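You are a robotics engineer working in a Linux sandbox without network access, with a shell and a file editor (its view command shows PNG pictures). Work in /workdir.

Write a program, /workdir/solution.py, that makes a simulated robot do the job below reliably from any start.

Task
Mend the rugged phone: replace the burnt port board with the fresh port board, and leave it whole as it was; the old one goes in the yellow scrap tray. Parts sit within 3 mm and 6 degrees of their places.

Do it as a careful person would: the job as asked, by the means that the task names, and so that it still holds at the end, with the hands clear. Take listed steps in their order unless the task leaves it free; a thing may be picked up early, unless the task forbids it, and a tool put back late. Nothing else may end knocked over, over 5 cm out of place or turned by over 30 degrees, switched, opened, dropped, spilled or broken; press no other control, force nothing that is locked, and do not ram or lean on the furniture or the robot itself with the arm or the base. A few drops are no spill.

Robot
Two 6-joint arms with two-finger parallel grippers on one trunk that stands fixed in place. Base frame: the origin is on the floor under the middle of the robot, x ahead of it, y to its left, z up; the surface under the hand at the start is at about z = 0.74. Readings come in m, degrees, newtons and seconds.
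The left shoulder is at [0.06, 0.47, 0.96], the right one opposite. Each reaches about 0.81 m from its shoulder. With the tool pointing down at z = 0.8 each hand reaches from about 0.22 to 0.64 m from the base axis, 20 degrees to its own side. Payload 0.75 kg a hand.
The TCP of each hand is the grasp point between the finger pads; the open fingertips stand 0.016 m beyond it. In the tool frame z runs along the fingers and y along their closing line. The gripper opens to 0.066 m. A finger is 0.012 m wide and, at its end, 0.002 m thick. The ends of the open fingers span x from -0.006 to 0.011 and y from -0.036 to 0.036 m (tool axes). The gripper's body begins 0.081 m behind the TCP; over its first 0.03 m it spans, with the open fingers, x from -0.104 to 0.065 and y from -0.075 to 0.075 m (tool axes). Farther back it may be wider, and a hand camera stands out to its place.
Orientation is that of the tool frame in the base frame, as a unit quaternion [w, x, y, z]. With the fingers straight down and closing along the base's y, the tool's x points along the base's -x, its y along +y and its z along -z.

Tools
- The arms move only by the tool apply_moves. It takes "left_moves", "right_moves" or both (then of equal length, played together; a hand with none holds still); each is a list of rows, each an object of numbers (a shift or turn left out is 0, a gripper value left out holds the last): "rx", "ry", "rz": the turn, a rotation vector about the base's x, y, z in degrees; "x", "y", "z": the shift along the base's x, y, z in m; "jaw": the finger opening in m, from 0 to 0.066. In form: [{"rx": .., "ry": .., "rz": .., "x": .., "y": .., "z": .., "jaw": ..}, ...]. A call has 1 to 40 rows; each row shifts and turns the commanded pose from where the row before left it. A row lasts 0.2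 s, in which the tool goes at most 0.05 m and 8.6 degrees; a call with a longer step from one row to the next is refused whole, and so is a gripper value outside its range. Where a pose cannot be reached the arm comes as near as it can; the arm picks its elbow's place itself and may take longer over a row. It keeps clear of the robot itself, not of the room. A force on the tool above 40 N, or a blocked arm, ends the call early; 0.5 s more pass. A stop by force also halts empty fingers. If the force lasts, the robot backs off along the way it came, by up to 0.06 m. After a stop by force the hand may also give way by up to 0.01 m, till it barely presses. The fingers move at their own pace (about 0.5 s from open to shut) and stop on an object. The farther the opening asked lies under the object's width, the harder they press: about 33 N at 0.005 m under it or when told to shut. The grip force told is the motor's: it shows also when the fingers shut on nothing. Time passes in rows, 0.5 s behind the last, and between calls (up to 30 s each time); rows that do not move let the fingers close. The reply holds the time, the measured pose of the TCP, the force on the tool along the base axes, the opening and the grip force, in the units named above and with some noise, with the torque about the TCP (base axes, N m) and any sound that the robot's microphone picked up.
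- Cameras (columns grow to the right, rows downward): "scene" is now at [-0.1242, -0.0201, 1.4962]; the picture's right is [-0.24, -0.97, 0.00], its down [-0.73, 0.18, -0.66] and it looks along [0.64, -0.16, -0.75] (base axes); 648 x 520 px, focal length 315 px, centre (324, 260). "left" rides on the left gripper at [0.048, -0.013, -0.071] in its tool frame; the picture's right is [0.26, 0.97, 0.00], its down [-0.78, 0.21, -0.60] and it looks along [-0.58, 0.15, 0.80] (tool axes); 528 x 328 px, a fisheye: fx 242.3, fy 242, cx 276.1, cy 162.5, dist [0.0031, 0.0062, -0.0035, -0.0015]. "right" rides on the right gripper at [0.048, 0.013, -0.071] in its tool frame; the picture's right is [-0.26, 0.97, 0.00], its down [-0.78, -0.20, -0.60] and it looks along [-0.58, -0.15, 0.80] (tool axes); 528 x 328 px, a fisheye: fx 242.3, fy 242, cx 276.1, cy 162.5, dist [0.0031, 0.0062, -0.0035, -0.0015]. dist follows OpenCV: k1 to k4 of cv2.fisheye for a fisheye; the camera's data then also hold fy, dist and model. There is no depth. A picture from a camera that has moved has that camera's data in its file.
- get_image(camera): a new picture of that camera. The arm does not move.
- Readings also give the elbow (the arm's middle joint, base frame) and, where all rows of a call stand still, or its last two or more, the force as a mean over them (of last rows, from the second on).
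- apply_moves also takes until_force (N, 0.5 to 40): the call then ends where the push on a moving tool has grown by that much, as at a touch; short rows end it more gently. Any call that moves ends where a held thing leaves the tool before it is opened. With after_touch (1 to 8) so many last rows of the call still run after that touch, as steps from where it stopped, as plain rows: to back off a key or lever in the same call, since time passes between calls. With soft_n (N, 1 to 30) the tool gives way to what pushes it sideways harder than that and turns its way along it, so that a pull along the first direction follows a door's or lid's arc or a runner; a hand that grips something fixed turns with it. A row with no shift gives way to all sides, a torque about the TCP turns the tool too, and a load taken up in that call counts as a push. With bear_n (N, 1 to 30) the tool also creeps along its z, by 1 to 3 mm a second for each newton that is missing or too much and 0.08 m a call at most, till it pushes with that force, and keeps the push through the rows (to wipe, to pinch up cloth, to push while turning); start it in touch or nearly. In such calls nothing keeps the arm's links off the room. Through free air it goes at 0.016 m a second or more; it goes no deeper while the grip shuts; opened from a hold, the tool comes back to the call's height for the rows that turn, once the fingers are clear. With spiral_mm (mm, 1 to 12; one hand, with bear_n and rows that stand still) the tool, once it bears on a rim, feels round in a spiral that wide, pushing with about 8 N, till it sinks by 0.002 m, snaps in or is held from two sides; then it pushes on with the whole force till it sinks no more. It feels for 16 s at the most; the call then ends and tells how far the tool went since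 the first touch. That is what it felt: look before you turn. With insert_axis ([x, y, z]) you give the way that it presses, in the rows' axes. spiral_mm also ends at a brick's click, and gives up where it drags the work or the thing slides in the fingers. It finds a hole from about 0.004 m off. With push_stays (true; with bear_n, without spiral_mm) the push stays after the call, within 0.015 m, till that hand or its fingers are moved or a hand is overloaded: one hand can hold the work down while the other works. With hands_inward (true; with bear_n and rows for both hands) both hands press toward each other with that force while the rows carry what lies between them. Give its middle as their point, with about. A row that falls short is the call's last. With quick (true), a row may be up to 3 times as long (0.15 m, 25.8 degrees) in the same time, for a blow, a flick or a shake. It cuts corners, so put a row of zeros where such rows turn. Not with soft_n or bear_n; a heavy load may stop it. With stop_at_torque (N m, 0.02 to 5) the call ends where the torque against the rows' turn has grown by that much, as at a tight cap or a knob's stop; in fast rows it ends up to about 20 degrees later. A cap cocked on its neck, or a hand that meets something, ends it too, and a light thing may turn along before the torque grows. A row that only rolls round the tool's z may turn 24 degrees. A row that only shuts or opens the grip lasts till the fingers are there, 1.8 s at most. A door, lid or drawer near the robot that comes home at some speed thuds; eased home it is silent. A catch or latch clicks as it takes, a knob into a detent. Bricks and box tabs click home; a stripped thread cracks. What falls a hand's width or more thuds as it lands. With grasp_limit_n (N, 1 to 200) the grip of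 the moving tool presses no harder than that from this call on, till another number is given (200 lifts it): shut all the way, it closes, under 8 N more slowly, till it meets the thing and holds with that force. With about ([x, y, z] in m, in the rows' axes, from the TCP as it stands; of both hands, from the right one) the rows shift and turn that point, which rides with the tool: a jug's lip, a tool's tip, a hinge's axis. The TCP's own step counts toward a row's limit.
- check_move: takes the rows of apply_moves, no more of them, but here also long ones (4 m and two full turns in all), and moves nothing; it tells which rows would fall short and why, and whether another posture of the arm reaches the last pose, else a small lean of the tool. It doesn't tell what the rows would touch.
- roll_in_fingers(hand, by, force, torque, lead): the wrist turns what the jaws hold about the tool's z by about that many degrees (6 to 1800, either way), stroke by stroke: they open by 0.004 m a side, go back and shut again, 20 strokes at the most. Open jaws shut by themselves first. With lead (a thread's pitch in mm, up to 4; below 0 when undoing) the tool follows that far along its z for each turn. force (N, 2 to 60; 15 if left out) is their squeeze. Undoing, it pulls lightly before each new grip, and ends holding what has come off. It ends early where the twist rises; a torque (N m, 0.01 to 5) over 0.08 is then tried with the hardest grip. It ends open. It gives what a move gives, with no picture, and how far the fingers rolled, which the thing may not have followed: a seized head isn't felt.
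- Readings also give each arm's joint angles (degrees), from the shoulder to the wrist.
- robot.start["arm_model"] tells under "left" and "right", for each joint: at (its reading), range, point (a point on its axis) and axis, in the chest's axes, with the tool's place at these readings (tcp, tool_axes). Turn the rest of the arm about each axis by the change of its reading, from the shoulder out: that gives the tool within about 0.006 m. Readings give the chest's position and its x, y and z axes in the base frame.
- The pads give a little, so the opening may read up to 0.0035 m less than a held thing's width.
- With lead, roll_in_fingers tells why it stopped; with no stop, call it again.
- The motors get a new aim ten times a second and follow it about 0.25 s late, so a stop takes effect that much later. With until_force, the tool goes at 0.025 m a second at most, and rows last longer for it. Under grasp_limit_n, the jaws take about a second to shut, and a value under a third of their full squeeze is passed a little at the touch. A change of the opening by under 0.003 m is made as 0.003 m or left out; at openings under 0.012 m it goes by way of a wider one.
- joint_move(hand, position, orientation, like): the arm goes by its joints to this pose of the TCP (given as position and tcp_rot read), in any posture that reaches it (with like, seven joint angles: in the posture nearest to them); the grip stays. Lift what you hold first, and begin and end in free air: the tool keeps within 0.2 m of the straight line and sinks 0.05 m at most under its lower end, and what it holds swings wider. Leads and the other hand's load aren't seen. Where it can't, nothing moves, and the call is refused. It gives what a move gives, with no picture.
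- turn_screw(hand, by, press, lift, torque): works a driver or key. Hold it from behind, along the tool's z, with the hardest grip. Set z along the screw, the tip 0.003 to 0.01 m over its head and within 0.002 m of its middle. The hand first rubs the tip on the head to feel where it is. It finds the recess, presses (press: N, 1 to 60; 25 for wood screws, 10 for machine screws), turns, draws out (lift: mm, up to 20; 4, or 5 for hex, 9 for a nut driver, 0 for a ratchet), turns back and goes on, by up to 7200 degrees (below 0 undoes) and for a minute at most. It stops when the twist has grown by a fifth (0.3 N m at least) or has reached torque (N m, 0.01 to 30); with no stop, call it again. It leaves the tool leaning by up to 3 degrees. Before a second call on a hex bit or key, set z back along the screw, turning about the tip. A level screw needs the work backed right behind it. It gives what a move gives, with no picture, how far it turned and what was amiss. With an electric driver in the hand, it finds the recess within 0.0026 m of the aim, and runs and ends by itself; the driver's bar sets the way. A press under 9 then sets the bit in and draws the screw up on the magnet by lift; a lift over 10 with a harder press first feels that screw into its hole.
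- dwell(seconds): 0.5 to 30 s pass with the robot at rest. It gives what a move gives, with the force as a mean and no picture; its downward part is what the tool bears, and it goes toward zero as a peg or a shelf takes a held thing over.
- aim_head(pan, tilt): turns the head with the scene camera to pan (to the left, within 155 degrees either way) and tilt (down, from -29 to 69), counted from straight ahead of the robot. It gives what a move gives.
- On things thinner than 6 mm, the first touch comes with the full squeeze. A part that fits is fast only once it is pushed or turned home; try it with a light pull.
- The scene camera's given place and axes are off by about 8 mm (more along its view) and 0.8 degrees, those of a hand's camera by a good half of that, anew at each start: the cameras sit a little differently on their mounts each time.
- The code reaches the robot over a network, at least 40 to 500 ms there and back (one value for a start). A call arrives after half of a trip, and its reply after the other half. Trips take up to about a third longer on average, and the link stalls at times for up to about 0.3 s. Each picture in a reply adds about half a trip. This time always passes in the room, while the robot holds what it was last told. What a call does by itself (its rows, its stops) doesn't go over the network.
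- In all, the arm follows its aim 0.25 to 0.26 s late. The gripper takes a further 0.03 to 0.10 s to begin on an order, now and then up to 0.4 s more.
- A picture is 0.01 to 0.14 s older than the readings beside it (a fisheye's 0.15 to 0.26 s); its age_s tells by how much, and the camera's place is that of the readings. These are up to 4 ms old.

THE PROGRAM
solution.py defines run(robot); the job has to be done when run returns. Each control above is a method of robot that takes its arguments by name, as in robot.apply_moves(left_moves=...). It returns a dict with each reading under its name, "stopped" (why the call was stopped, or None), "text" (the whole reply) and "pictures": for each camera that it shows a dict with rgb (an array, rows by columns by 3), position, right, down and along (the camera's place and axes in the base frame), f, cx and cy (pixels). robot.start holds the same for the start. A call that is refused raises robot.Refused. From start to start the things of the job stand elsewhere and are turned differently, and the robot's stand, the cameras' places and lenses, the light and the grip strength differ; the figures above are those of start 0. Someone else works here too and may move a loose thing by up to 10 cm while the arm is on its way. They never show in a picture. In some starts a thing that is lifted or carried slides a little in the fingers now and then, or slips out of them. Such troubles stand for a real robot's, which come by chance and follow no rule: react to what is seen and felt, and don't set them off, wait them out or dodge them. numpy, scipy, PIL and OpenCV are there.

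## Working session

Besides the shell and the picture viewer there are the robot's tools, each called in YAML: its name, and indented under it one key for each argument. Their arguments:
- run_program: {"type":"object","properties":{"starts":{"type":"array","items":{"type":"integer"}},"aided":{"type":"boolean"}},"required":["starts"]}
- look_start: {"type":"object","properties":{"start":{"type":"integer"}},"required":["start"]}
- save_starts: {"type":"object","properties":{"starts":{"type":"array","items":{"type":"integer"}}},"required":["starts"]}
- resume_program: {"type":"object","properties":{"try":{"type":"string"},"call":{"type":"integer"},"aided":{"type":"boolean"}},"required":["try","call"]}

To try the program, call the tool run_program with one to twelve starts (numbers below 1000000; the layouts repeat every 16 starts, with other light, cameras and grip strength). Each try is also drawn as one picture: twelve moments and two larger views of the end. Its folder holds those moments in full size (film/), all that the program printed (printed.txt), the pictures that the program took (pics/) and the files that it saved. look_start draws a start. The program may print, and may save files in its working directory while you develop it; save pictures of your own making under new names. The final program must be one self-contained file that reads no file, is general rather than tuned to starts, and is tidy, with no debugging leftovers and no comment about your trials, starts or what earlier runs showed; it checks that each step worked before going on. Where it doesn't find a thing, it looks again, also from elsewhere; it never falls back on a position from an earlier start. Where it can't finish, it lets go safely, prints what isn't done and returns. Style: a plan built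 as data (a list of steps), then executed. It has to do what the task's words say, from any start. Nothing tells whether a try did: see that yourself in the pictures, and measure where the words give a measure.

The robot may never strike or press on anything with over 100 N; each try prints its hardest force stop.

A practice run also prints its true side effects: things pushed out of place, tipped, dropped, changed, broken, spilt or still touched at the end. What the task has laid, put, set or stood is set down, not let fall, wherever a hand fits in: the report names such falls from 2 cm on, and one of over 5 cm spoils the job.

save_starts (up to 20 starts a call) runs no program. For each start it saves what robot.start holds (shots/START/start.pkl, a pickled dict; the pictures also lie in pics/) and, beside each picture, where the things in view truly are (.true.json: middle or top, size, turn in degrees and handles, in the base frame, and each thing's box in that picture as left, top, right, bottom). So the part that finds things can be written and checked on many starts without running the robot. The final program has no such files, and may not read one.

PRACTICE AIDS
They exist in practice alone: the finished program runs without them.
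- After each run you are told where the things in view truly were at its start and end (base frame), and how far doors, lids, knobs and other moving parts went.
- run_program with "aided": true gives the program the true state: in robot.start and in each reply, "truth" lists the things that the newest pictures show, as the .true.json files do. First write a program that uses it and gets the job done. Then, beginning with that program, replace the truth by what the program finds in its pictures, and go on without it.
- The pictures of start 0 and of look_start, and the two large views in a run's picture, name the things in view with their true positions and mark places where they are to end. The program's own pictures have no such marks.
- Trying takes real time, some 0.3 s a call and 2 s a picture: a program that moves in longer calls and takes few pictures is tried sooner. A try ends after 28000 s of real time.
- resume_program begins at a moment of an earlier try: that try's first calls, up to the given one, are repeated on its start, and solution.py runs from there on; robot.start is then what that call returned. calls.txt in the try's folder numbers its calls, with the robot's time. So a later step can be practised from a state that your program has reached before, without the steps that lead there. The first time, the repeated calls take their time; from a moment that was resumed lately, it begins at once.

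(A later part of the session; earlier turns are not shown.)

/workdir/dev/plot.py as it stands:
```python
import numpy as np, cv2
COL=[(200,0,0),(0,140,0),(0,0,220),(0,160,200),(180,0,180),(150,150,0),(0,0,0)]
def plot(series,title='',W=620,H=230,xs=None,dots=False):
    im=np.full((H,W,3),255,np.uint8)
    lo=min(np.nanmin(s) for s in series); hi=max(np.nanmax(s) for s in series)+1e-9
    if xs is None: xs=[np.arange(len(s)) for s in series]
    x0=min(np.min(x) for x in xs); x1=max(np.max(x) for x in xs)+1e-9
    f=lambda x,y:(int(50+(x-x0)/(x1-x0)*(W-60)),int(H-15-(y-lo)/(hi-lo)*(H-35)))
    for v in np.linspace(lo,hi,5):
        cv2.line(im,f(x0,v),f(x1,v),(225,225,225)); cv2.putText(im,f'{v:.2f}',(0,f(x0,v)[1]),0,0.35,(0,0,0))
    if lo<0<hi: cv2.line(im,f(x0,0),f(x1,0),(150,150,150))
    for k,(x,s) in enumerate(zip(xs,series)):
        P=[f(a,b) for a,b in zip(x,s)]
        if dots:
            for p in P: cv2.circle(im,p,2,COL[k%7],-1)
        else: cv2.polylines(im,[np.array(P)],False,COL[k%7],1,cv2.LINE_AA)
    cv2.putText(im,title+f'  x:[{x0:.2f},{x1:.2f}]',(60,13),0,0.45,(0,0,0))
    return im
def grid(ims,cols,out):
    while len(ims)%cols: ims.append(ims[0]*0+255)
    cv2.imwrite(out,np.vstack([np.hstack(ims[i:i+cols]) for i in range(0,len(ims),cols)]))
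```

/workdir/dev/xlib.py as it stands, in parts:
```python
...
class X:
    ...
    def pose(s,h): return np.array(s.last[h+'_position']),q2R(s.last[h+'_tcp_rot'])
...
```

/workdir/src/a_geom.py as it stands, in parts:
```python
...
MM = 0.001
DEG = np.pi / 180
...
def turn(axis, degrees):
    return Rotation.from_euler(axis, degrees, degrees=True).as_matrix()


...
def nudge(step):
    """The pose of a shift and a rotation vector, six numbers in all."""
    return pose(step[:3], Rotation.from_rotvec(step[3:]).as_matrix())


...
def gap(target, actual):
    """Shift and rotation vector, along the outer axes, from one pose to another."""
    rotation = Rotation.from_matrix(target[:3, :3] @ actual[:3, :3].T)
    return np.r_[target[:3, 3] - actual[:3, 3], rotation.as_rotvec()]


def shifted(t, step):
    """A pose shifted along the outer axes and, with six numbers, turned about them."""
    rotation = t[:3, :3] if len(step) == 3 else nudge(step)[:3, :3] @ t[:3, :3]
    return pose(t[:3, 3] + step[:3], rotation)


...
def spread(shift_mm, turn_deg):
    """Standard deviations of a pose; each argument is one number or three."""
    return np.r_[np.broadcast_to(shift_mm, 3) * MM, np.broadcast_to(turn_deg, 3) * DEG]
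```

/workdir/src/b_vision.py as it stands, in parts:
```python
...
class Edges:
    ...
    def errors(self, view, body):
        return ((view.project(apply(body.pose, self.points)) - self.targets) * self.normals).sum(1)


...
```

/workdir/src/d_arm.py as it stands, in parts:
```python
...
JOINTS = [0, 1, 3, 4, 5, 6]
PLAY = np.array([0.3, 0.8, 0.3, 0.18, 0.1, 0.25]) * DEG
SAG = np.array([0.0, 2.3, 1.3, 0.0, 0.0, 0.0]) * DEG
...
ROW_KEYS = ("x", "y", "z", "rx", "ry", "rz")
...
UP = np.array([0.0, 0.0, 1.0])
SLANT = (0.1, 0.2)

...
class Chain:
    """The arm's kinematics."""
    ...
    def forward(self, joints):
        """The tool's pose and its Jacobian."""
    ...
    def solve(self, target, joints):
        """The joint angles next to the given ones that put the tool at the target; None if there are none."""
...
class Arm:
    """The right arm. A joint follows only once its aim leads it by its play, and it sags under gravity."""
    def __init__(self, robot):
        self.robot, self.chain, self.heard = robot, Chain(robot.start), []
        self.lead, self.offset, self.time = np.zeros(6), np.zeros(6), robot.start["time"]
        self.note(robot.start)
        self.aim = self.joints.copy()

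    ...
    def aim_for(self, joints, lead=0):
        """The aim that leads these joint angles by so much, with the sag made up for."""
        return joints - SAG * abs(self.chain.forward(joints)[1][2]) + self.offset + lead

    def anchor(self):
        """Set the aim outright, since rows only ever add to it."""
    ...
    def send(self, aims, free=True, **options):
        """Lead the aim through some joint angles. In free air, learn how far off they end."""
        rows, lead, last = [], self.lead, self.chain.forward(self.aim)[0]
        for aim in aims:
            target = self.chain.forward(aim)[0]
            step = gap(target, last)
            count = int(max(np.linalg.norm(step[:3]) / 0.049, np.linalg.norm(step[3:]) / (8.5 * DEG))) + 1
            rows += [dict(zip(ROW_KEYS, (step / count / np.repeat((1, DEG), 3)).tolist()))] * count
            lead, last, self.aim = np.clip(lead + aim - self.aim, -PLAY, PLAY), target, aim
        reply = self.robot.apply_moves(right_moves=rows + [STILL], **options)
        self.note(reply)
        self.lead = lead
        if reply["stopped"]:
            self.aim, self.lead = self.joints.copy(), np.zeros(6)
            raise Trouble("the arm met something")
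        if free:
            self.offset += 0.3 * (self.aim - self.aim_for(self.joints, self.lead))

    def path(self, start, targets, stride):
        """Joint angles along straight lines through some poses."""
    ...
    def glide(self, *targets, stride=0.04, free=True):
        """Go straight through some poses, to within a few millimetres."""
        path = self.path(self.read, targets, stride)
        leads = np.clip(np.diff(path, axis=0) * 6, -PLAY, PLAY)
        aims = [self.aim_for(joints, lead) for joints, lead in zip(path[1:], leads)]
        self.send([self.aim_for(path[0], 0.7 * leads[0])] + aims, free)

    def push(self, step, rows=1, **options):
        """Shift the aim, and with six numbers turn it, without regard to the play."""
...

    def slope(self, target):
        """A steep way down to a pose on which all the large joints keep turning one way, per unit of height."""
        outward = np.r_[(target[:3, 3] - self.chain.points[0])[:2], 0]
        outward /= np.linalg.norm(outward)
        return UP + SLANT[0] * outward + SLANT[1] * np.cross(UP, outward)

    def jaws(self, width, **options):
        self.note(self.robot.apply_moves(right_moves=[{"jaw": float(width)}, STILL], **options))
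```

run_program:
  starts: [1]
  aided: true

```text
start 1: the program ran to its end; ended at 245 s after 168 calls; force stops 0; side effects: none; picture: runs/020_start1/film.png
truly, at the start (base frame, m): fresh port board middle [0.348, -0.057, 0.756], turned 169.0 degrees; orange back cover middle [0.5, -0.116, 0.768], turned 180.0 degrees; yellow scrap tray top [0.37, -0.181, 0.744], turned 174.0 degrees; board rest middle [0.348, -0.057, 0.746], turned 169.0 degrees; yellow scrap tray middle [0.37, -0.181, 0.752], turned 174.0 degrees; rugged phone middle [0.5, -0.135, 0.759], turned 180.0 degrees; leaflet middle [0.505, -0.464, 0.873], turned -175.0 degrees
truly, at the end (base frame, m): fresh port board middle [0.348, -0.057, 0.756], turned 169.0 degrees; orange back cover middle [0.5, -0.116, 0.768], turned 180.0 degrees; yellow scrap tray top [0.37, -0.181, 0.744], turned 174.0 degrees; rugged phone middle [0.5, -0.135, 0.759], turned 180.0 degrees; board rest middle [0.348, -0.057, 0.746], turned 169.0 degrees; yellow scrap tray middle [0.37, -0.181, 0.752], turned 174.0 degrees; yellow plug middle [0.822, -0.133, 0.745], turned -180.0 degrees; yellow lead middle [0.85, -0.042, 0.743]; leaflet middle [0.505, -0.464, 0.873], turned -175.0 degrees; yellow plug middle [0.878, -0.133, 0.745], turned 180.0 degrees; blue plug middle [0.922, -0.129, 0.744], turned -180.0 degrees
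```

```bash
cd /workdir && python - <<'E'
exec(open('dev/dv.py').read())
L=pickle.load(open('runs/020_start1/log.pkl','rb')); J=L.pop('J')
ims=[]
for k,C in L.items():
    Fr=C[:,6]*0.72+C[:,7]*0.69; Ft=-C[:,6]*0.69+C[:,7]*0.72; C=C-C[0]
    ims.append(plot([C[:,i] for i in range(6)],k+' joints',W=750,H=250))
    ims.append(plot([Fr,Ft,C[:,8]],k+' Fr Ft Fz',W=750,H=250))
grid(ims,2,'/tmp/a.png')
E
```

```text
(no output)
```

View /tmp/a.png

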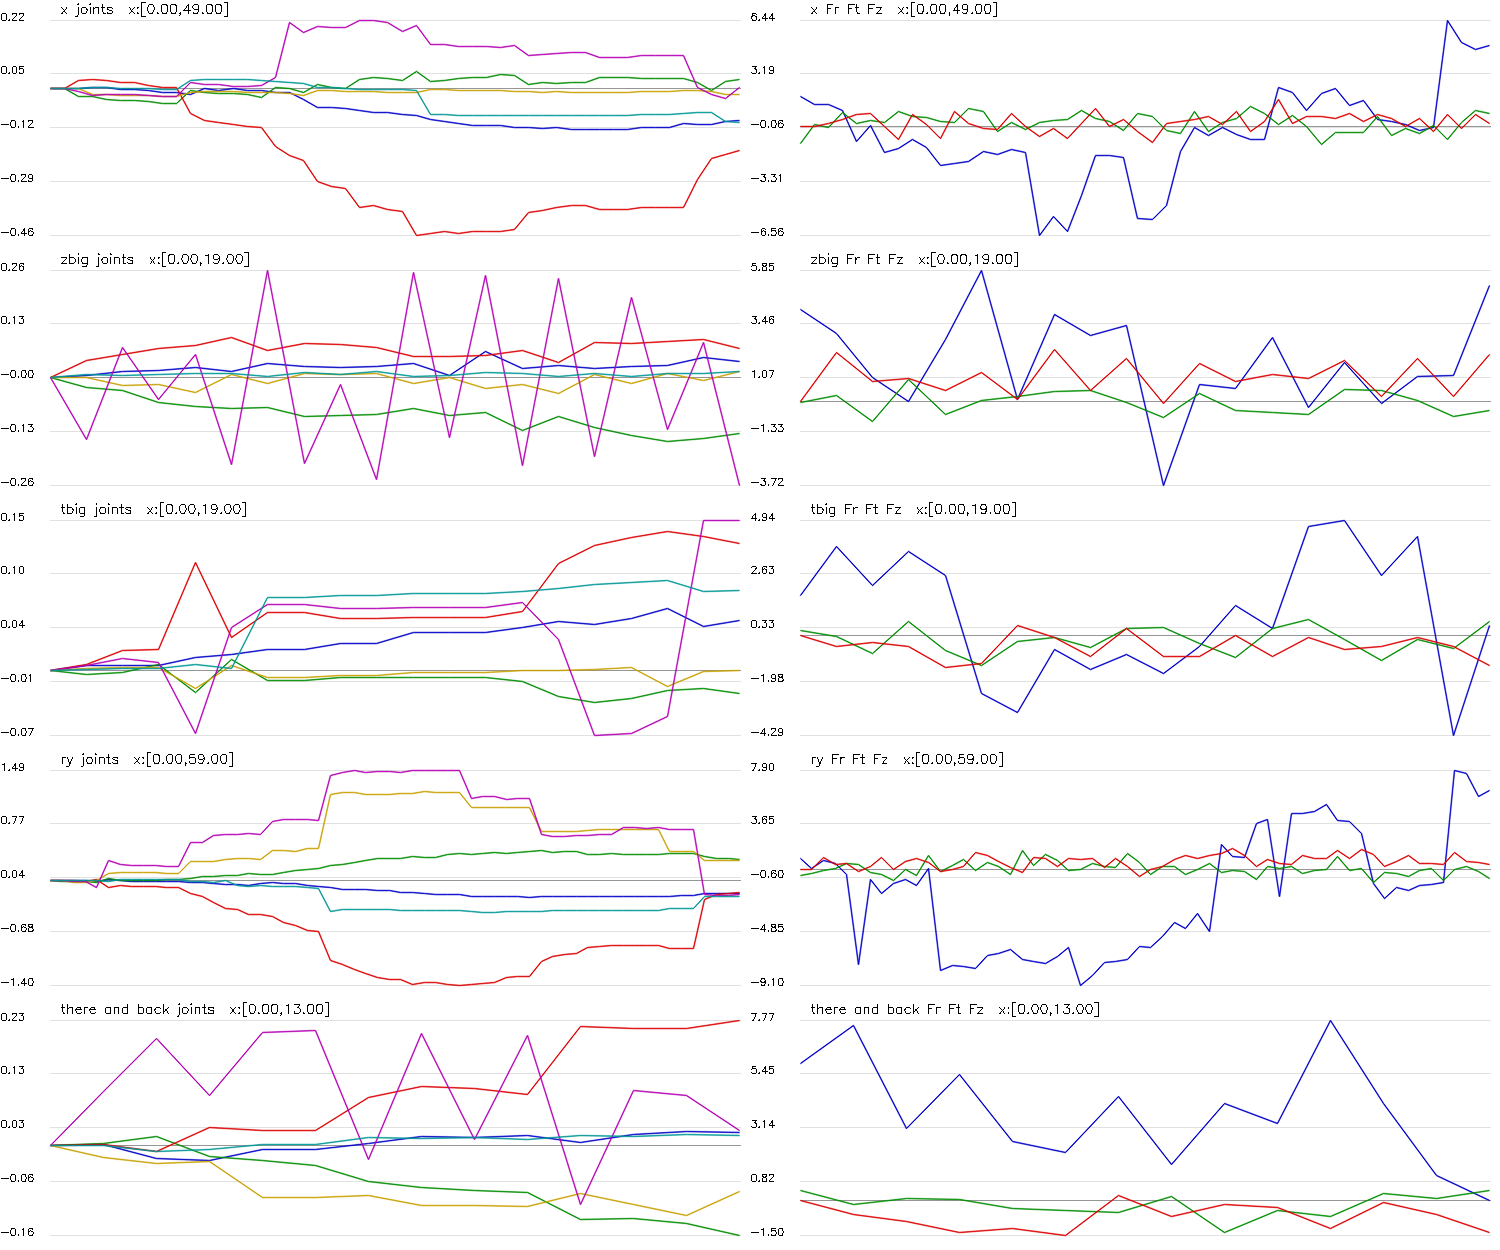

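```bash
cd /workdir && cat > dev/fake.py <<'E'
import pickle
class Fake:
    def __init__(s,seed):
        s.rng=r=np.random.default_rng(seed); s.start=pickle.load(open('/workdir/shots/0/start.pkl','rb')); s.ch=Chain(s.start)
        s.q=np.radians(s.start['right_joint angles'])[JOINTS]; s.t=0
        s.d=np.radians([0.3,0.8,0.3,0.18,0.09,0.25])*r.uniform(0.75,1.3,6); s.tau=np.array([17,40,12,25,10,40])*r.uniform(0.75,1.3,6)
        s.sag=SAG*r.uniform(0.85,1.15,6); s.b=r.normal(size=6)*np.radians([.03,.1,.1,.1,.1,.05]); s.lat=r.uniform(0.05,0.6)
        s.nom=s.ch.forward(s.q)[0]; s.at=s.nom.copy(); s.noisy=s.nom.copy(); s.aim=s.q.copy(); s.calls=0
    def wait(s,T):
        c=s.aim+s.sag*abs(s.ch.forward(s.q)[1][2])+s.b
        u=c-s.q; ex=u-np.clip(u,-s.d,s.d); s.q=s.q+np.clip(ex*1.15,-abs(u),abs(u))
        s.q=s.q+(c-s.q)*(1-np.exp(-T/s.tau)); s.t+=T
    def set(s,T):
        s.nom=T; g=gap(T,s.at); ch=False
        if np.linalg.norm(g[:3])>0.5e-3: s.at[:3,3]=T[:3,3]; s.noisy[:3,3]=T[:3,3]+s.rng.normal(size=3)*0.45e-3; ch=True
        if np.linalg.norm(g[3:])>0.4*DEG: s.at[:3,:3]=T[:3,:3]; s.noisy[:3,:3]=nudge(np.r_[0,0,0,s.rng.normal(size=3)*0.2*DEG])[:3,:3]@T[:3,:3]; ch=True
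        if ch: s.aim=s.ch.solve(s.noisy,s.aim)
    def reply(s):
        s.wait(0.5); s.calls+=1; T=s.ch.forward(s.q)[0]
        r=dict(right_position=T[:3,3].round(4),right_tcp_rot=np.roll(Rotation.from_matrix(T[:3,:3]).as_quat(),1).round(3),right_grip_width=0.02,right_force=[0,0,0],text='',stopped=None,time=round(s.t,1))
        r['right_joint angles']=np.insert(np.degrees(s.q),2,0).round(1); return r
    def apply_moves(s,right_moves,**kw):
        s.wait(s.lat)
        for row in right_moves:
            s.set(shifted(s.nom,np.array([row.get(k,0) for k in ROW_KEYS])*np.repeat((1,DEG),3))); s.wait(0.2)
        return s.reply()
    def joint_move(s,hand,position,orientation,like):
        s.set(pose(position,Rotation.from_quat(np.roll(orientation,-1)).as_matrix())); return s.reply()
    def dwell(s,seconds): s.wait(seconds); return s.reply()
E
python - <<'E'
s=open('/workdir/src/d_arm.py').read()
i=s.index('    def slope(self'); j=s.index('    def jaws(')
s=s[:i]+'''    def hop(self, target):
        """A short move in which only the joints that must turn are led past their play."""
        step = np.linalg.solve(self.jacobian, gap(target, self.read))
        lead = np.clip(step / SMALL_TURN, -1, 1) * PLAY
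        self.send([self.aim_for(self.joints + step, lead)] * 2 + [self.aim_for(self.joints + step)])

    def trim(self, error):
        """Work off a small level error by shifting the aim only, since every turn of the aim jolts the tool.

        Sideways the base joint creeps. Outward the wrist follows, as the shoulder's aim moves within its play.
        """
        sideways, outward = np.linalg.solve(self.jacobian[:2, [0, 4]], error[:2])
        step = np.zeros(6)
        step[0] = self.aim_for(self.joints)[0] + np.clip(G[0] * sideways, -PLAY[0] * G[1], PLAY[0] * G[1]) + G[4] * sideways - self.aim[0]
        step[4] = G[2] * outward + np.clip(outward / (0.1 * DEG), -1, 1) * G[3] * abs(np.sign(outward) * PLAY[4] - self.lead[4])
        step[1] = -step[4]
        self.push(self.jacobian[:3] @ step, free=False)

    def settle(self, target, within, tries=30):
        """Bring the tool to a pose within some bounds on each of its six errors."""
        for _ in range(tries):
            error = gap(target, self.read)
            off = abs(error) > within
            TRACE(self, error, off)
            if not off.any():
                return True
            if off[2:].any() or np.linalg.norm(error[:2]) > 3 * MM:
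                self.hop(target)
            else:
                self.trim(error)
        return False

'''+s[j:]
s=s.replace('SLANT = (0.1, 0.2)','SMALL_TURN = np.array([0.1, 0.08, 0.15, 0.1, 0.05, 0.15]) * DEG\nG = [5, 0.9, 0.7, 0.5, 0.3]')
s=s.replace("self.send([self.aim_for(path[0], 0.7 * leads[0])] + aims, free)","self.send([self.aim_for(path[0], 0.7 * leads[0])] + aims + [aims[-1], self.aim_for(path[-1])], free)")
open('/workdir/src/d_arm.py','w').write(s)
E
cat > /tmp/t.py <<'E'
exec(open('/workdir/dev/dv.py').read()); exec(open('/workdir/src/d_arm.py').read()); exec(open('/workdir/dev/fake.py').read())
def tool(yaw=0,pitch=0): return turn('z',yaw)@turn('y',-pitch)@np.diag([-1.,1,-1])
VERB=0
def TRACE(a,e,off):
    if VERB: print(e/spread(1,1),off*1,a.lead/DEG)
def trial(n=12,tol=spread((0.3,0.3,1.5),(1.2,1.2,0.4))):
    N=[];D=[];Z=[]
    for seed in range(n):
        f=Fake(seed); a=Arm(f); a.anchor()
        for p,R in (([0.515,-0.075,0.79],tool(0,16)),([0.5,-0.12,0.79],tool(90,0))):
            T=pose(p,R); a.glide(shifted(T,UP*0.04)); 
            for k in range(2):
                a.glide(shifted(T,UP*0.012));a.glide(T); c=f.calls; ok=a.settle(T,tol); N.append(f.calls-c); f.wait(f.lat+0.2); D.append(gap(T,f.ch.forward(f.q)[0])/spread(1,1))
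    N=np.array(N); print(G,'calls mean',N.mean(),'med',np.median(N),'fail',(N>=30).mean(),'err',np.std(D,0))
if __name__=='__main__':
  trial()
  for k,vals in enumerate(([3,8,12],[0.7,1.1],[0.5,1.0],[0,1],[0,0.7])):
    g=G[k]
    for v in vals: G[k]=v; trial()
    G[k]=g
  VERB=1; trial(1)
E
time python /tmp/t.py
```

```text
[5, 0.9, 0.7, 0.5, 0.3] calls mean 6.333333333333333 med 5.0 fail 0.0 err [0.153 0.16  0.731 0.167 0.177 0.176]
[3, 0.9, 0.7, 0.5, 0.3] calls mean 6.270833333333333 med 5.0 fail 0.0 err [0.174 0.163 0.743 0.176 0.19  0.156]
[8, 0.9, 0.7, 0.5, 0.3] calls mean 6.75 med 5.0 fail 0.0 err [0.151 0.151 0.705 0.156 0.184 0.177]
[12, 0.9, 0.7, 0.5, 0.3] calls mean 6.583333333333333 med 5.5 fail 0.0 err [0.136 0.154 0.718 0.175 0.202 0.188]
[5, 0.7, 0.7, 0.5, 0.3] calls mean 5.645833333333333 med 5.0 fail 0.0 err [0.16  0.155 0.752 0.179 0.168 0.174]
[5, 1.1, 0.7, 0.5, 0.3] calls mean 6.145833333333333 med 4.0 fail 0.0 err [0.189 0.14  0.739 0.197 0.166 0.171]
[5, 0.9, 0.5, 0.5, 0.3] calls mean 5.791666666666667 med 4.0 fail 0.0 err [0.167 0.168 0.797 0.141 0.146 0.158]
[5, 0.9, 1.0, 0.5, 0.3] calls mean 6.395833333333333 med 5.0 fail 0.0 err [0.174 0.179 0.759 0.162 0.205 0.16 ]
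[5, 0.9, 0.7, 0, 0.3] calls mean 6.1875 med 4.0 fail 0.0 err [0.175 0.166 0.807 0.167 0.169 0.159]
[5, 0.9, 0.7, 1, 0.3] calls mean 6.458333333333333 med 5.0 fail 0.0 err [0.162 0.159 0.807 0.154 0.178 0.177]
[5, 0.9, 0.7, 0.5, 0] calls mean 5.104166666666667 med 5.0 fail 0.0 err [0.132 0.139 0.753 0.194 0.176 0.175]
[5, 0.9, 0.7, 0.5, 0.7] calls mean 5.708333333333333 med 4.0 fail 0.0 err [0.166 0.148 0.751 0.131 0.156 0.143]
[-1.067  0.123  0.201 -0.127 -0.025  0.019] [1 0 0 0 0 0] [0.    0.    0.    0.    0.    0.203]
[ 0.347  1.288  2.107  0.05  -0.277  0.221] [1 1 1 0 0 0] [ 0.219 -0.15  -0.102 -0.019  0.1    0.25 ]
[-0.726 -1.123 -3.472 -0.455  0.098  0.125] [1 1 1 0 0 0] [ 0.     0.     0.07   0.    -0.1    0.067]
[ 0.102  0.837  0.161  0.085 -0.117  0.04 ] [0 1 0 0 0 0] [ 0.014  0.     0.059  0.    -0.074  0.051]
[ 0.189  0.746  0.162  0.083 -0.12   0.033] [0 1 0 0 0 0] [ 0.216  0.169  0.009 -0.064 -0.1    0.25 ]
[ 0.132  0.604  0.153  0.077 -0.116  0.033] [0 1 0 0 0 0] [ 0.145  0.281  0.047 -0.068 -0.1    0.213]
[-0.426 -0.043  0.106 -0.091  0.034 -0.005] [1 0 0 0 0 0] [ 0.131  0.377  0.062 -0.08  -0.1    0.227]
[-0.154  0.141 -0.178  0.013 -0.053  0.024] [0 0 0 0 0 0] [ 0.136  0.213  0.043 -0.056  0.08   0.184]
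[-0.335  1.428  1.921  0.478  0.083 -0.063] [1 1 1 0 0 0] [ 0.021  0.     0.092 -0.108  0.     0.   ]
[-0.548 -0.32  -4.503 -0.057  0.132  0.029] [1 1 1 0 0 0] [ 0.014  0.     0.072  0.     0.    -0.021]
[ 1.011  0.047  2.162  0.034 -0.383  0.109] [1 0 1 0 0 0] [0.008 0.    0.    0.004 0.    0.003]
[-0.547 -1.165 -5.833 -0.726  0.423  0.183] [1 1 1 0 0 0] [0.008 0.    0.033 0.    0.    0.01 ]
[-0.776  1.64   2.281  0.566  0.192 -0.237] [1 1 1 0 0 0] [0.01 0.   0.   0.   0.   0.  ]
[-0.222 -1.828 -2.874 -0.593  0.05  -0.034] [0 1 1 0 0 0] [ 0.01   0.    -0.009  0.     0.005  0.014]
[ 0.249  1.259  2.126  0.405 -0.215  0.193] [0 1 1 0 0 0] [0.012 0.    0.001 0.    0.    0.   ]
[-0.5   -0.086 -1.685  0.022  0.128 -0.327] [1 0 1 0 0 0] [ 0.013  0.     0.     0.     0.    -0.002]
[-0.13   0.58   0.396 -0.034  0.169  0.022] [0 1 0 0 0 0] [ 0.014  0.    -0.     0.012 -0.005  0.   ]
[-0.414  0.235 -0.495 -0.105  0.249  0.213] [1 0 0 0 0 0] [ 0.254  0.134 -0.07  -0.054 -0.016  0.25 ]
[-0.897 -0.452 -2.128 -0.101  0.321  0.228] [1 1 1 0 0 0] [ 0.256  0.077 -0.077 -0.046  0.047  0.235]
[ 1.043 -0.765  4.113 -0.065 -0.344 -0.19 ] [1 1 1 0 0 0] [ 0.015  0.    -0.121  0.     0.1    0.   ]
[-0.237 -0.081 -3.684 -0.028  0.209  0.106] [0 0 1 0 0 0] [ 0.005  0.    -0.048  0.     0.     0.   ]
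[ 0.856  0.014  4.457  0.149 -0.309 -0.207] [1 0 1 0 0 0] [-0.009  0.    -0.051  0.     0.     0.   ]
[-0.635 -0.678 -4.482 -0.272  0.3    0.108] [1 1 1 0 0 0] [-0.008  0.    -0.004  0.     0.     0.   ]
[ 1.049  0.622  3.533  0.228 -0.247 -0.336] [1 1 1 0 0 0] [-0.011  0.    -0.026  0.015 -0.003 -0.008]
[-0.902 -0.456 -2.817 -0.113  0.225  0.234] [1 1 1 0 0 0] [-0.009  0.     0.    -0.009  0.     0.   ]
[ 0.746 -0.397 -0.034 -0.256 -0.126  0.036] [1 1 0 0 0 0] [-0.01  0.    0.    0.    0.    0.  ]
[-1.007  0.894 -0.016 -0.367 -0.068  0.049] [1 1 0 0 0 0] [-0.3    0.055  0.105  0.053 -0.1   -0.25 ]
[-0.754  1.056 -0.007 -0.298 -0.129  0.059] [1 1 0 0 0 0] [ 0.112  0.037 -0.036 -0.023  0.1    0.151]
[-0.658  0.972  0.08  -0.298 -0.136  0.052] [1 1 0 0 0 0] [ 0.095  0.092 -0.024 -0.028  0.031  0.152]
[-0.571  0.881  0.081 -0.301 -0.139  0.045] [1 1 0 0 0 0] [ 0.104  0.146 -0.021 -0.038 -0.022  0.176]
[-0.415  0.734  0.167 -0.289 -0.137  0.026] [1 1 0 0 0 0] [ 0.111  0.191 -0.019 -0.046 -0.067  0.196]
[-0.311  0.629  0.172 -0.3   -0.132  0.078] [1 1 0 0 0 0] [ 0.129  0.235 -0.021 -0.056 -0.1    0.226]
[-0.347  0.488  0.33  -0.326 -0.133  0.082] [1 1 0 0 0 0] [ 0.142  0.272 -0.022 -0.064 -0.1    0.249]
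[-0.251  0.404  0.417 -0.326 -0.14   0.075] [0 1 0 0 0 0] [ 0.139  0.283 -0.02  -0.065 -0.1    0.25 ]
[-0.317  0.255  0.323 -0.334 -0.133  0.075] [1 0 0 0 0 0] [ 0.091  0.29  -0.002 -0.057 -0.1    0.204]
[-0.301  0.179  0.316 -0.341 -0.129  0.07 ] [1 0 0 0 0 0] [ 0.075  0.252 -0.    -0.048 -0.068  0.178]
[-0.277  0.111  0.395 -0.346 -0.128  0.065] [0 0 0 0 0 0] [ 0.049  0.2    0.003 -0.036 -0.026  0.137]
[ 0.173 -0.531 -0.866 -0.309  0.181 -0.133] [0 1 0 0 0 0] [-0.01  0.    0.    0.    0.    0.  ]
[ 0.005 -0.411 -0.875 -0.319  0.188 -0.093] [0 1 0 0 0 0] [-0.285 -0.06  -0.014  0.008  0.074 -0.25 ]
[-0.41  -0.548 -2.19  -0.3    0.172 -0.085] [1 1 1 0 0 0] [-0.198 -0.117 -0.02   0.006  0.1   -0.163]
[ 0.907  2.358  6.009  0.486 -0.185 -0.011] [1 1 1 0 0 0] [-0.009  0.     0.     0.     0.     0.   ]
[-1.575 -1.817 -4.953 -0.626  0.445  0.149] [1 1 1 0 0 0] [ 0.005  0.     0.     0.     0.    -0.017]
[ 0.408 -0.234 -2.384 -0.077 -0.248  0.151] [1 0 1 0 0 0] [ 0.012  0.     0.01   0.     0.    -0.025]
[-0.697 -0.392 -2.103  0.036 -0.087  0.101] [1 1 1 0 0 0] [ 0.018  0.     0.     0.     0.    -0.033]
[-1.485 -0.909 -5.321 -0.339  0.364  0.113] [1 1 1 0 0 0] [ 0.019  0.     0.    -0.009  0.    -0.043]
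[ 0.268  1.049  1.497  0.26  -0.074  0.093] [0 1 0 0 0 0] [ 0.024  0.     0.    -0.018  0.    -0.05 ]
[ 0.784  0.357  1.493  0.256 -0.069  0.316] [1 1 0 0 0 0] [ 0.299  0.213  0.02  -0.026 -0.1    0.229]
[-0.209 -0.459  0.451  0.092  0.124  0.318] [0 1 0 0 0 0] [-0.016  0.372  0.037 -0.018 -0.1   -0.089]
[-0.215 -0.376  0.543  0.101  0.116  0.322] [0 1 0 0 0 0] [-0.027  0.19   0.021 -0.017  0.098 -0.1  ]
[-0.267 -0.308  0.727  0.134  0.123  0.313] [0 1 0 0 0 0] [ 0.004  0.112  0.013 -0.018  0.1   -0.069]
[-0.259 -0.302  0.812  0.137  0.12   0.313] [0 1 0 0 0 0] [ 0.052  0.035  0.005 -0.019  0.1   -0.021]
[ 1.261  0.9    2.613  0.35  -0.176  0.321] [1 1 1 0 0 0] [ 0.052 -0.039 -0.004 -0.019  0.1   -0.021]
[ 0.865 -0.299  1.931 -0.009 -0.182  0.033] [1 0 1 0 0 0] [0.021 0.    0.    0.    0.052 0.   ]
[ 0.27  -0.345  0.554  0.017 -0.095 -0.099] [0 1 0 0 0 0] [ 0.003  0.    -0.019  0.     0.    -0.008]
[-0.088 -0.467  0.844 -0.063  0.031 -0.073] [0 1 0 0 0 0] [-0.214  0.001 -0.023  0.006  0.003 -0.228]
[ 0.121 -0.085  0.938  0.015 -0.053 -0.065] [0 0 0 0 0 0] [-0.153 -0.113 -0.037  0.005  0.1   -0.166]
[-0.043  1.453  4.338  0.239  0.148 -0.026] [0 1 1 0 0 0] [0.003 0.    0.    0.    0.    0.   ]
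[-1.34   0.82   0.632  0.264  0.237 -0.062] [1 1 0 0 0 0] [ 0.008  0.     0.     0.     0.    -0.02 ]
[-0.619  0.499  0.636  0.337  0.162 -0.141] [1 1 0 0 0 0] [ 0.3   -0.145 -0.028 -0.008  0.1    0.25 ]
[-0.195  0.042  0.644  0.328  0.142 -0.176] [0 0 0 0 0 0] [ 0.3   -0.177 -0.035 -0.01   0.1    0.25 ]
[5, 0.9, 0.7, 0.5, 0.3] calls mean 14.0 med 12.5 fail 0.0 err [0.106 0.093 0.439 0.247 0.101 0.1  ]
real	0m24.495s
user	0m23.939s
sys	0m0.288s
```

```bash
cd /workdir && python - <<'E'
s=open('/workdir/src/d_arm.py').read()
i=s.index('    def hop(self'); j=s.index('    def settle(')
s=s[:i]+'''    def hop(self, target):
        """A short move in which only the joints that must turn are led past their play."""
        step = np.linalg.solve(self.jacobian, gap(target, self.read))
        goal, sides = self.joints + step, np.clip(step / SMALL_TURN, -1, 1)
        self.send([self.aim_for(goal, sides * self.play)] * 2 + [self.aim_for(goal)])
        self.play = np.clip(self.play + 0.2 * sides * (goal - self.joints), 0.6 * PLAY, 1.4 * PLAY)

    def trim(self, error):
        """Work off a small level error by shifting the aim only, since every turn of the aim jolts the tool.

        Sideways the base joint creeps. Outward the wrist follows, as the shoulder's aim moves within its play.
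        """
        sideways, outward = np.linalg.solve(self.jacobian[:2, [0, 4]], error[:2])
        step = np.zeros(6)
        step[0] = (self.aim_for(self.joints) - self.aim)[0] + np.clip(6 * sideways, -self.play[0], self.play[0]) * 0.85
        step[4] = 0.7 * outward + 0.5 * np.clip(outward / (0.1 * DEG), -1, 1) * abs(np.sign(outward) * self.play[4] - self.lead[4])
        step[1] = -step[4]
        self.push(self.jacobian[:3] @ step, free=False)

'''+s[j:]
s=s.replace("\nG = [5, 0.9, 0.7, 0.5, 0.3]","").replace("-PLAY, PLAY)","-self.play, self.play)").replace("        self.lead, self.offset, self.time = np.zeros(6), np.zeros(6), robot.start[\"time\"]","        self.play, self.lead, self.offset = PLAY * 0.9, np.zeros(6), np.zeros(6)\n        self.time = robot.start[\"time\"]")
open('/workdir/src/d_arm.py','w').write(s)
E
sed -i '/^  for k,vals/,$d; s/print(G,/print(/; s/^  trial()/  trial(30)/' /tmp/t.py; python /tmp/t.py
cat > dev/e17.py <<'E'
np.set_printoptions(precision=2, suppress=True, linewidth=200)
def tool(yaw=0,pitch=0): return turn('z',yaw)@turn('y',-pitch)@np.diag([-1.,1,-1])
LOG=[]
def TRACE(a,e,off): LOG.append((BB[0]@e[:3]/MM,off[2:].any()))
BB=[0]
def run(robot):
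    a=Arm(robot); a.anchor(); rng=np.random.default_rng(0); tol=spread((0.3,0.3,1.5),(1.2,1.2,0.4))
    for p,R in (([0.515,-0.075,0.83],tool(0,16)),([0.5,-0.12,0.83],tool(90,0)),([0.36,-0.07,0.81],tool(25,16))):
        T=pose(p,R); o=np.zeros(3); o[:2]=(T[:2,3]-a.chain.points[0][:2]); o/=np.linalg.norm(o); BB[0]=np.array([o,np.cross(UP,o),UP])
        a.glide(shifted(T,UP*0.04))
        for k in range(3):
            T=shifted(T,rng.normal(size=6)*spread((1,1,0),(0,0,0.5)))
            a.glide(shifted(T,UP*0.012)); a.glide(T); LOG.clear()
            ok=a.settle(T,tol); a.jaws(0.06)
            print(ok,len(LOG),' '.join('%s%.1f,%.1f,%.1f'%('H' if h else '',*e) for e,h in LOG),'| after',gap(T,a.read)/spread(1,1))
    print(a.play/DEG,a.offset/DEG)
E
cat src/{a_geom,d_arm}.py dev/e17.py > solution.py
```

```text
calls mean 5.566666666666666 med 4.0 fail 0.008333333333333333 err [0.158 0.158 0.805 0.176 0.164 0.157]
```

run_program:
  starts: [1,2,3]
  aided: true

```text
start 1: the program ran to its end; ended at 90 s after 70 calls; force stops 0; side effects: none; picture: runs/021_start1/film.png
truly, at the start (base frame, m): fresh port board middle [0.348, -0.057, 0.756], turned 169.0 degrees; orange back cover middle [0.5, -0.116, 0.768], turned 180.0 degrees; yellow scrap tray top [0.37, -0.181, 0.744], turned 174.0 degrees; board rest middle [0.348, -0.057, 0.746], turned 169.0 degrees; yellow scrap tray middle [0.37, -0.181, 0.752], turned 174.0 degrees; rugged phone middle [0.5, -0.135, 0.759], turned 180.0 degrees; leaflet middle [0.505, -0.464, 0.873], turned -175.0 degrees
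truly, at the end (base frame, m): fresh port board middle [0.348, -0.057, 0.756], turned 169.0 degrees; orange back cover middle [0.5, -0.116, 0.768], turned 180.0 degrees; yellow scrap tray top [0.37, -0.181, 0.744], turned 174.0 degrees; board rest middle [0.348, -0.057, 0.746], turned 169.0 degrees; yellow scrap tray middle [0.37, -0.181, 0.752], turned 174.0 degrees; rugged phone middle [0.5, -0.135, 0.759], turned 180.0 degrees; leaflet middle [0.505, -0.464, 0.873], turned -175.0 degrees
True 11 H0.1,-0.8,2.1 H0.2,0.4,2.1 H1.5,-0.7,3.3 H-0.4,-0.2,1.6 0.4,-0.1,1.4 -0.6,-0.3,1.2 -0.3,-0.2,1.3 0.8,0.1,1.4 0.6,0.1,1.4 -0.5,-0.1,0.9 0.2,0.0,1.0 | after [-0.13  0.1   1.3  -0.05  0.09 -0.14]
True 1 -0.3,0.1,-1.4 | after [-0.3  -0.03 -1.11 -0.09  0.17  0.11]
True 4 H0.3,0.4,-2.1 1.3,-0.1,0.1 0.4,-0.4,0.1 -0.0,-0.3,-0.0 | after [ 0.12 -0.23 -0.06 -0.25  0.03 -0.03]
True 8 0.1,0.9,1.3 -0.5,0.8,1.4 H0.3,0.7,2.2 H1.3,0.7,3.2 1.0,0.6,-0.2 0.1,0.5,-0.4 0.1,0.4,-0.4 -0.1,0.3,-0.5 | after [-0.26  0.02 -0.62 -0.08  0.22 -0.11]
True 1 -0.1,0.3,-0.1 | after [-0.29  0.15 -0.19  0.14 -0.05 -0.02]
True 9 -0.3,0.3,-0.3 -1.6,0.4,-0.2 -0.3,0.5,-0.3 -0.2,0.5,-0.5 0.0,0.4,-0.5 0.1,0.4,-0.7 0.6,0.3,-0.7 -0.6,0.1,-0.7 0.1,0.0,-0.8 | after [ 0.04  0.03 -0.87  0.19  0.03  0.04]
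True 10 0.6,1.0,0.0 0.5,1.0,-0.1 0.2,0.9,-0.2 0.1,0.8,-0.3 -0.1,0.7,-0.1 -0.2,0.6,-0.2 -0.3,0.5,-0.3 -0.2,0.5,-0.3 0.1,0.5,-0.2 0.1,0.4,-0.3 | after [-0.3   0.02 -0.4   0.06 -0.1   0.27]
True 1 0.2,-0.1,0.6 | after [-0.06  0.05  0.37  0.03  0.01 -0.04]
True 3 0.5,-0.7,0.8 -0.9,-0.1,0.2 -0.3,-0.0,0.2 | after [-0.19 -0.26  0.07 -0.    0.01 -0.15]
[0.28 0.87 0.4  0.12 0.14 0.31] [-0.   -0.07 -0.08 -0.14 -0.19  0.03]

start 2: the program ran to its end; ended at 117 s after 95 calls; force stops 0; side effects: none; picture: runs/021_start2/film.png
truly, at the start (base frame, m): fresh port board middle [0.354, -0.047, 0.756], turned -153.0 degrees; orange back cover middle [0.5, -0.116, 0.768], turned 180.0 degrees; yellow scrap tray top [0.357, -0.163, 0.744], turned -176.0 degrees; leaflet middle [0.527, -0.493, 0.873], turned -174.0 degrees; board rest middle [0.354, -0.047, 0.746], turned -153.0 degrees; yellow scrap tray middle [0.357, -0.163, 0.752], turned -176.0 degrees; rugged phone middle [0.5, -0.135, 0.759], turned 180.0 degrees
truly, at the end (base frame, m): fresh port board middle [0.354, -0.047, 0.756], turned -153.0 degrees; orange back cover middle [0.5, -0.116, 0.768], turned 180.0 degrees; yellow scrap tray top [0.357, -0.163, 0.744], turned -176.0 degrees; board rest middle [0.354, -0.047, 0.746], turned -153.0 degrees; yellow scrap tray middle [0.357, -0.163, 0.752], turned -176.0 degrees; rugged phone middle [0.5, -0.135, 0.759], turned 180.0 degrees; leaflet middle [0.527, -0.493, 0.873], turned -174.0 degrees
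True 7 0.6,0.8,-1.0 1.0,0.8,-0.9 1.1,0.7,-0.2 0.5,0.5,1.3 H0.6,0.2,3.4 H0.8,1.3,4.2 0.1,0.3,0.9 | after [ 0.11  0.54  0.9   0.18 -0.28  0.13]
True 2 -1.2,-0.1,-1.4 0.0,0.2,-1.2 | after [-0.1   0.1  -1.28  0.16 -0.1   0.03]
True 9 H1.8,0.8,-2.4 0.6,1.2,1.5 0.4,1.0,1.4 0.4,1.0,1.3 0.2,0.9,1.3 -0.1,0.8,1.3 -0.3,0.3,1.3 -0.3,0.3,1.3 -0.2,0.2,1.3 | after [-0.19 -0.02  1.26 -0.    0.1   0.08]
True 6 H2.0,-0.8,-2.3 H0.6,0.4,-1.5 1.1,0.4,-1.3 H-0.2,0.3,-2.9 -1.4,-0.3,1.2 -0.3,0.0,1.2 | after [-0.43 -0.16  1.1  -0.09  0.    0.1 ]
True 18 0.6,-1.0,0.8 0.4,-1.0,0.7 0.1,-0.8,0.5 -0.0,-0.6,0.3 -0.2,-0.5,0.2 -1.1,0.4,-1.5 H-1.2,0.5,-1.6 -2.0,0.2,1.3 -0.7,0.1,1.2 0.5,0.1,0.9 0.5,0.0,0.6 -0.5,0.3,0.7 -0.4,0.3,0.6 0.3,0.3,0.5 -0.2,0.3,0.4 0.6,0.2,0.8 0.6,0.2,0.6 0.1,0.2,0.2 | after [-0.05 -0.13 -0.17 -0.03 -0.06 -0.05]
True 4 H-1.0,0.3,1.8 0.3,0.2,0.4 -0.6,-0.0,0.3 -0.1,0.0,0.3 | after [-0.11 -0.08  0.29 -0.21  0.04 -0.06]
True 18 1.0,2.9,0.9 0.8,-0.8,0.8 0.4,-0.9,0.7 0.1,-0.9,0.6 0.1,-0.8,0.6 0.0,-0.8,0.5 -0.2,-0.8,0.5 -0.2,-0.8,0.4 -0.2,-0.7,0.4 -0.2,-0.7,0.3 -0.0,-0.6,0.2 -0.0,-0.6,0.2 -0.1,-0.5,0.2 -0.3,-0.5,0.1 0.1,-0.4,0.2 0.1,-0.4,0.1 0.0,-0.4,0.1 -0.1,-0.3,0.0 | after [ 0.14 -0.23  0.01 -0.02  0.09  0.08]
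True 8 H-0.8,0.7,2.0 -1.6,-0.5,-0.6 -1.4,-0.4,-0.6 0.1,-0.4,-0.5 0.1,-0.4,-0.7 0.1,-0.3,-0.8 0.1,-0.3,-0.9 0.2,-0.2,-1.0 | after [ 0.25  0.07 -1.05  0.01 -0.38 -0.01]
True 1 -0.3,0.0,-0.6 | after [-0.26 -0.37 -0.6   0.07  0.08 -0.04]
[0.29 0.96 0.42 0.11 0.09 0.26] [ 0.16 -0.11 -0.06 -0.06  0.02  0.11]

start 3: the program ran to its end; ended at 125 s after 96 calls; force stops 0; side effects: none; picture: runs/021_start3/film.png
truly, at the start (base frame, m): fresh port board middle [0.418, -0.067, 0.756], turned 163.0 degrees; orange back cover middle [0.55, -0.166, 0.768], turned 180.0 degrees; yellow scrap tray top [0.4, -0.255, 0.744], turned -180.0 degrees; board rest middle [0.418, -0.067, 0.746], turned 163.0 degrees; yellow scrap tray middle [0.4, -0.255, 0.752], turned -180.0 degrees; rugged phone middle [0.55, -0.185, 0.759], turned 180.0 degrees; leaflet middle [0.571, -0.526, 0.873], turned -172.0 degrees
truly, at the end (base frame, m): fresh port board middle [0.418, -0.067, 0.756], turned 163.0 degrees; orange back cover middle [0.55, -0.166, 0.768], turned 180.0 degrees; yellow scrap tray top [0.4, -0.255, 0.744], turned -180.0 degrees; board rest middle [0.418, -0.067, 0.746], turned 163.0 degrees; yellow scrap tray middle [0.4, -0.255, 0.752], turned -180.0 degrees; rugged phone middle [0.55, -0.185, 0.759], turned 180.0 degrees
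True 23 0.6,1.3,-0.5 -0.7,1.1,-0.4 0.1,1.2,-0.3 0.1,1.2,-0.3 0.3,1.0,-0.1 0.3,0.9,-0.1 0.2,0.9,-0.0 -0.2,0.7,-0.1 -0.0,0.6,-0.1 -0.0,0.6,-0.1 -0.3,0.7,-0.2 0.0,0.6,-0.2 -0.0,0.6,-0.3 -0.0,0.6,-0.3 -0.1,0.6,-0.4 -0.1,0.4,-0.4 -0.1,0.4,-0.4 0.2,0.4,-0.4 0.1,0.4,-0.4 -0.3,0.3,-0.4 -0.2,0.2,-0.4 0.3,0.3,-0.4 0.1,0.2,-0.4 | after [-0.67 -0.87 -0.6  -0.26  0.2   0.12]
True 6 H-0.4,0.3,-2.9 0.5,-0.4,-1.2 H-0.6,-0.3,-1.5 0.1,-0.4,0.3 0.1,-0.4,0.2 0.0,-0.4,0.2 | after [ 0.14 -0.26  0.05 -0.05  0.06 -0.15]
True 2 H0.2,0.1,-1.8 -0.3,-0.0,-1.1 | after [-0.21 -0.3  -1.1  -0.23  0.04  0.02]
True 3 H-0.4,0.2,2.8 H1.2,0.2,2.2 -0.0,0.1,1.5 | after [-0.08  0.07  1.39  0.11 -0.02 -0.04]
True 17 -1.5,0.6,0.5 -1.2,-0.9,0.7 0.2,-1.1,0.6 0.2,-1.1,0.5 0.2,-1.1,0.2 0.3,-1.0,0.0 0.2,-1.0,-0.2 0.0,-0.9,-0.3 -0.0,-0.8,-0.4 -0.0,-0.8,-0.7 -0.2,-0.7,-0.9 -0.2,-0.7,-1.0 -0.3,-0.6,-1.2 0.0,-0.5,-1.4 H-0.0,-0.5,-1.5 0.2,-0.2,-0.3 -0.0,-0.2,-0.5 | after [ 0.01 -0.18 -0.69  0.13  0.13 -0.2 ]
True 4 -0.8,0.3,-0.4 -0.3,0.3,-0.5 -0.3,0.2,-0.7 -0.2,0.2,-0.8 | after [-0.25 -0.07 -0.89  0.04  0.09 -0.12]
True 6 H-1.3,-0.1,-0.9 -0.7,0.4,-0.8 -0.2,0.4,-0.8 -0.0,0.5,-1.1 -0.0,0.4,-1.2 -0.0,0.3,-1.2 | after [-0.28  0.15 -1.23  0.21  0.02 -0.13]
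True 10 H0.6,-0.0,2.1 H-1.9,-0.5,-2.0 -0.1,0.4,-0.3 0.7,0.6,-0.1 0.6,0.5,-0.2 -0.0,0.4,-0.6 -0.2,0.3,-0.7 -0.3,0.2,-0.7 -0.3,0.2,-0.7 -0.4,0.0,-0.8 | after [-0.25 -0.35 -0.86  0.15  0.1  -0.11]
True 3 1.4,0.7,1.0 0.8,0.5,0.8 0.2,0.2,0.7 | after [ 0.02  0.2   0.72 -0.12  0.07 -0.03]
[0.29 0.82 0.34 0.2  0.06 0.15] [ 0.06  0.04 -0.16 -0.03 -0.05  0.04]
```

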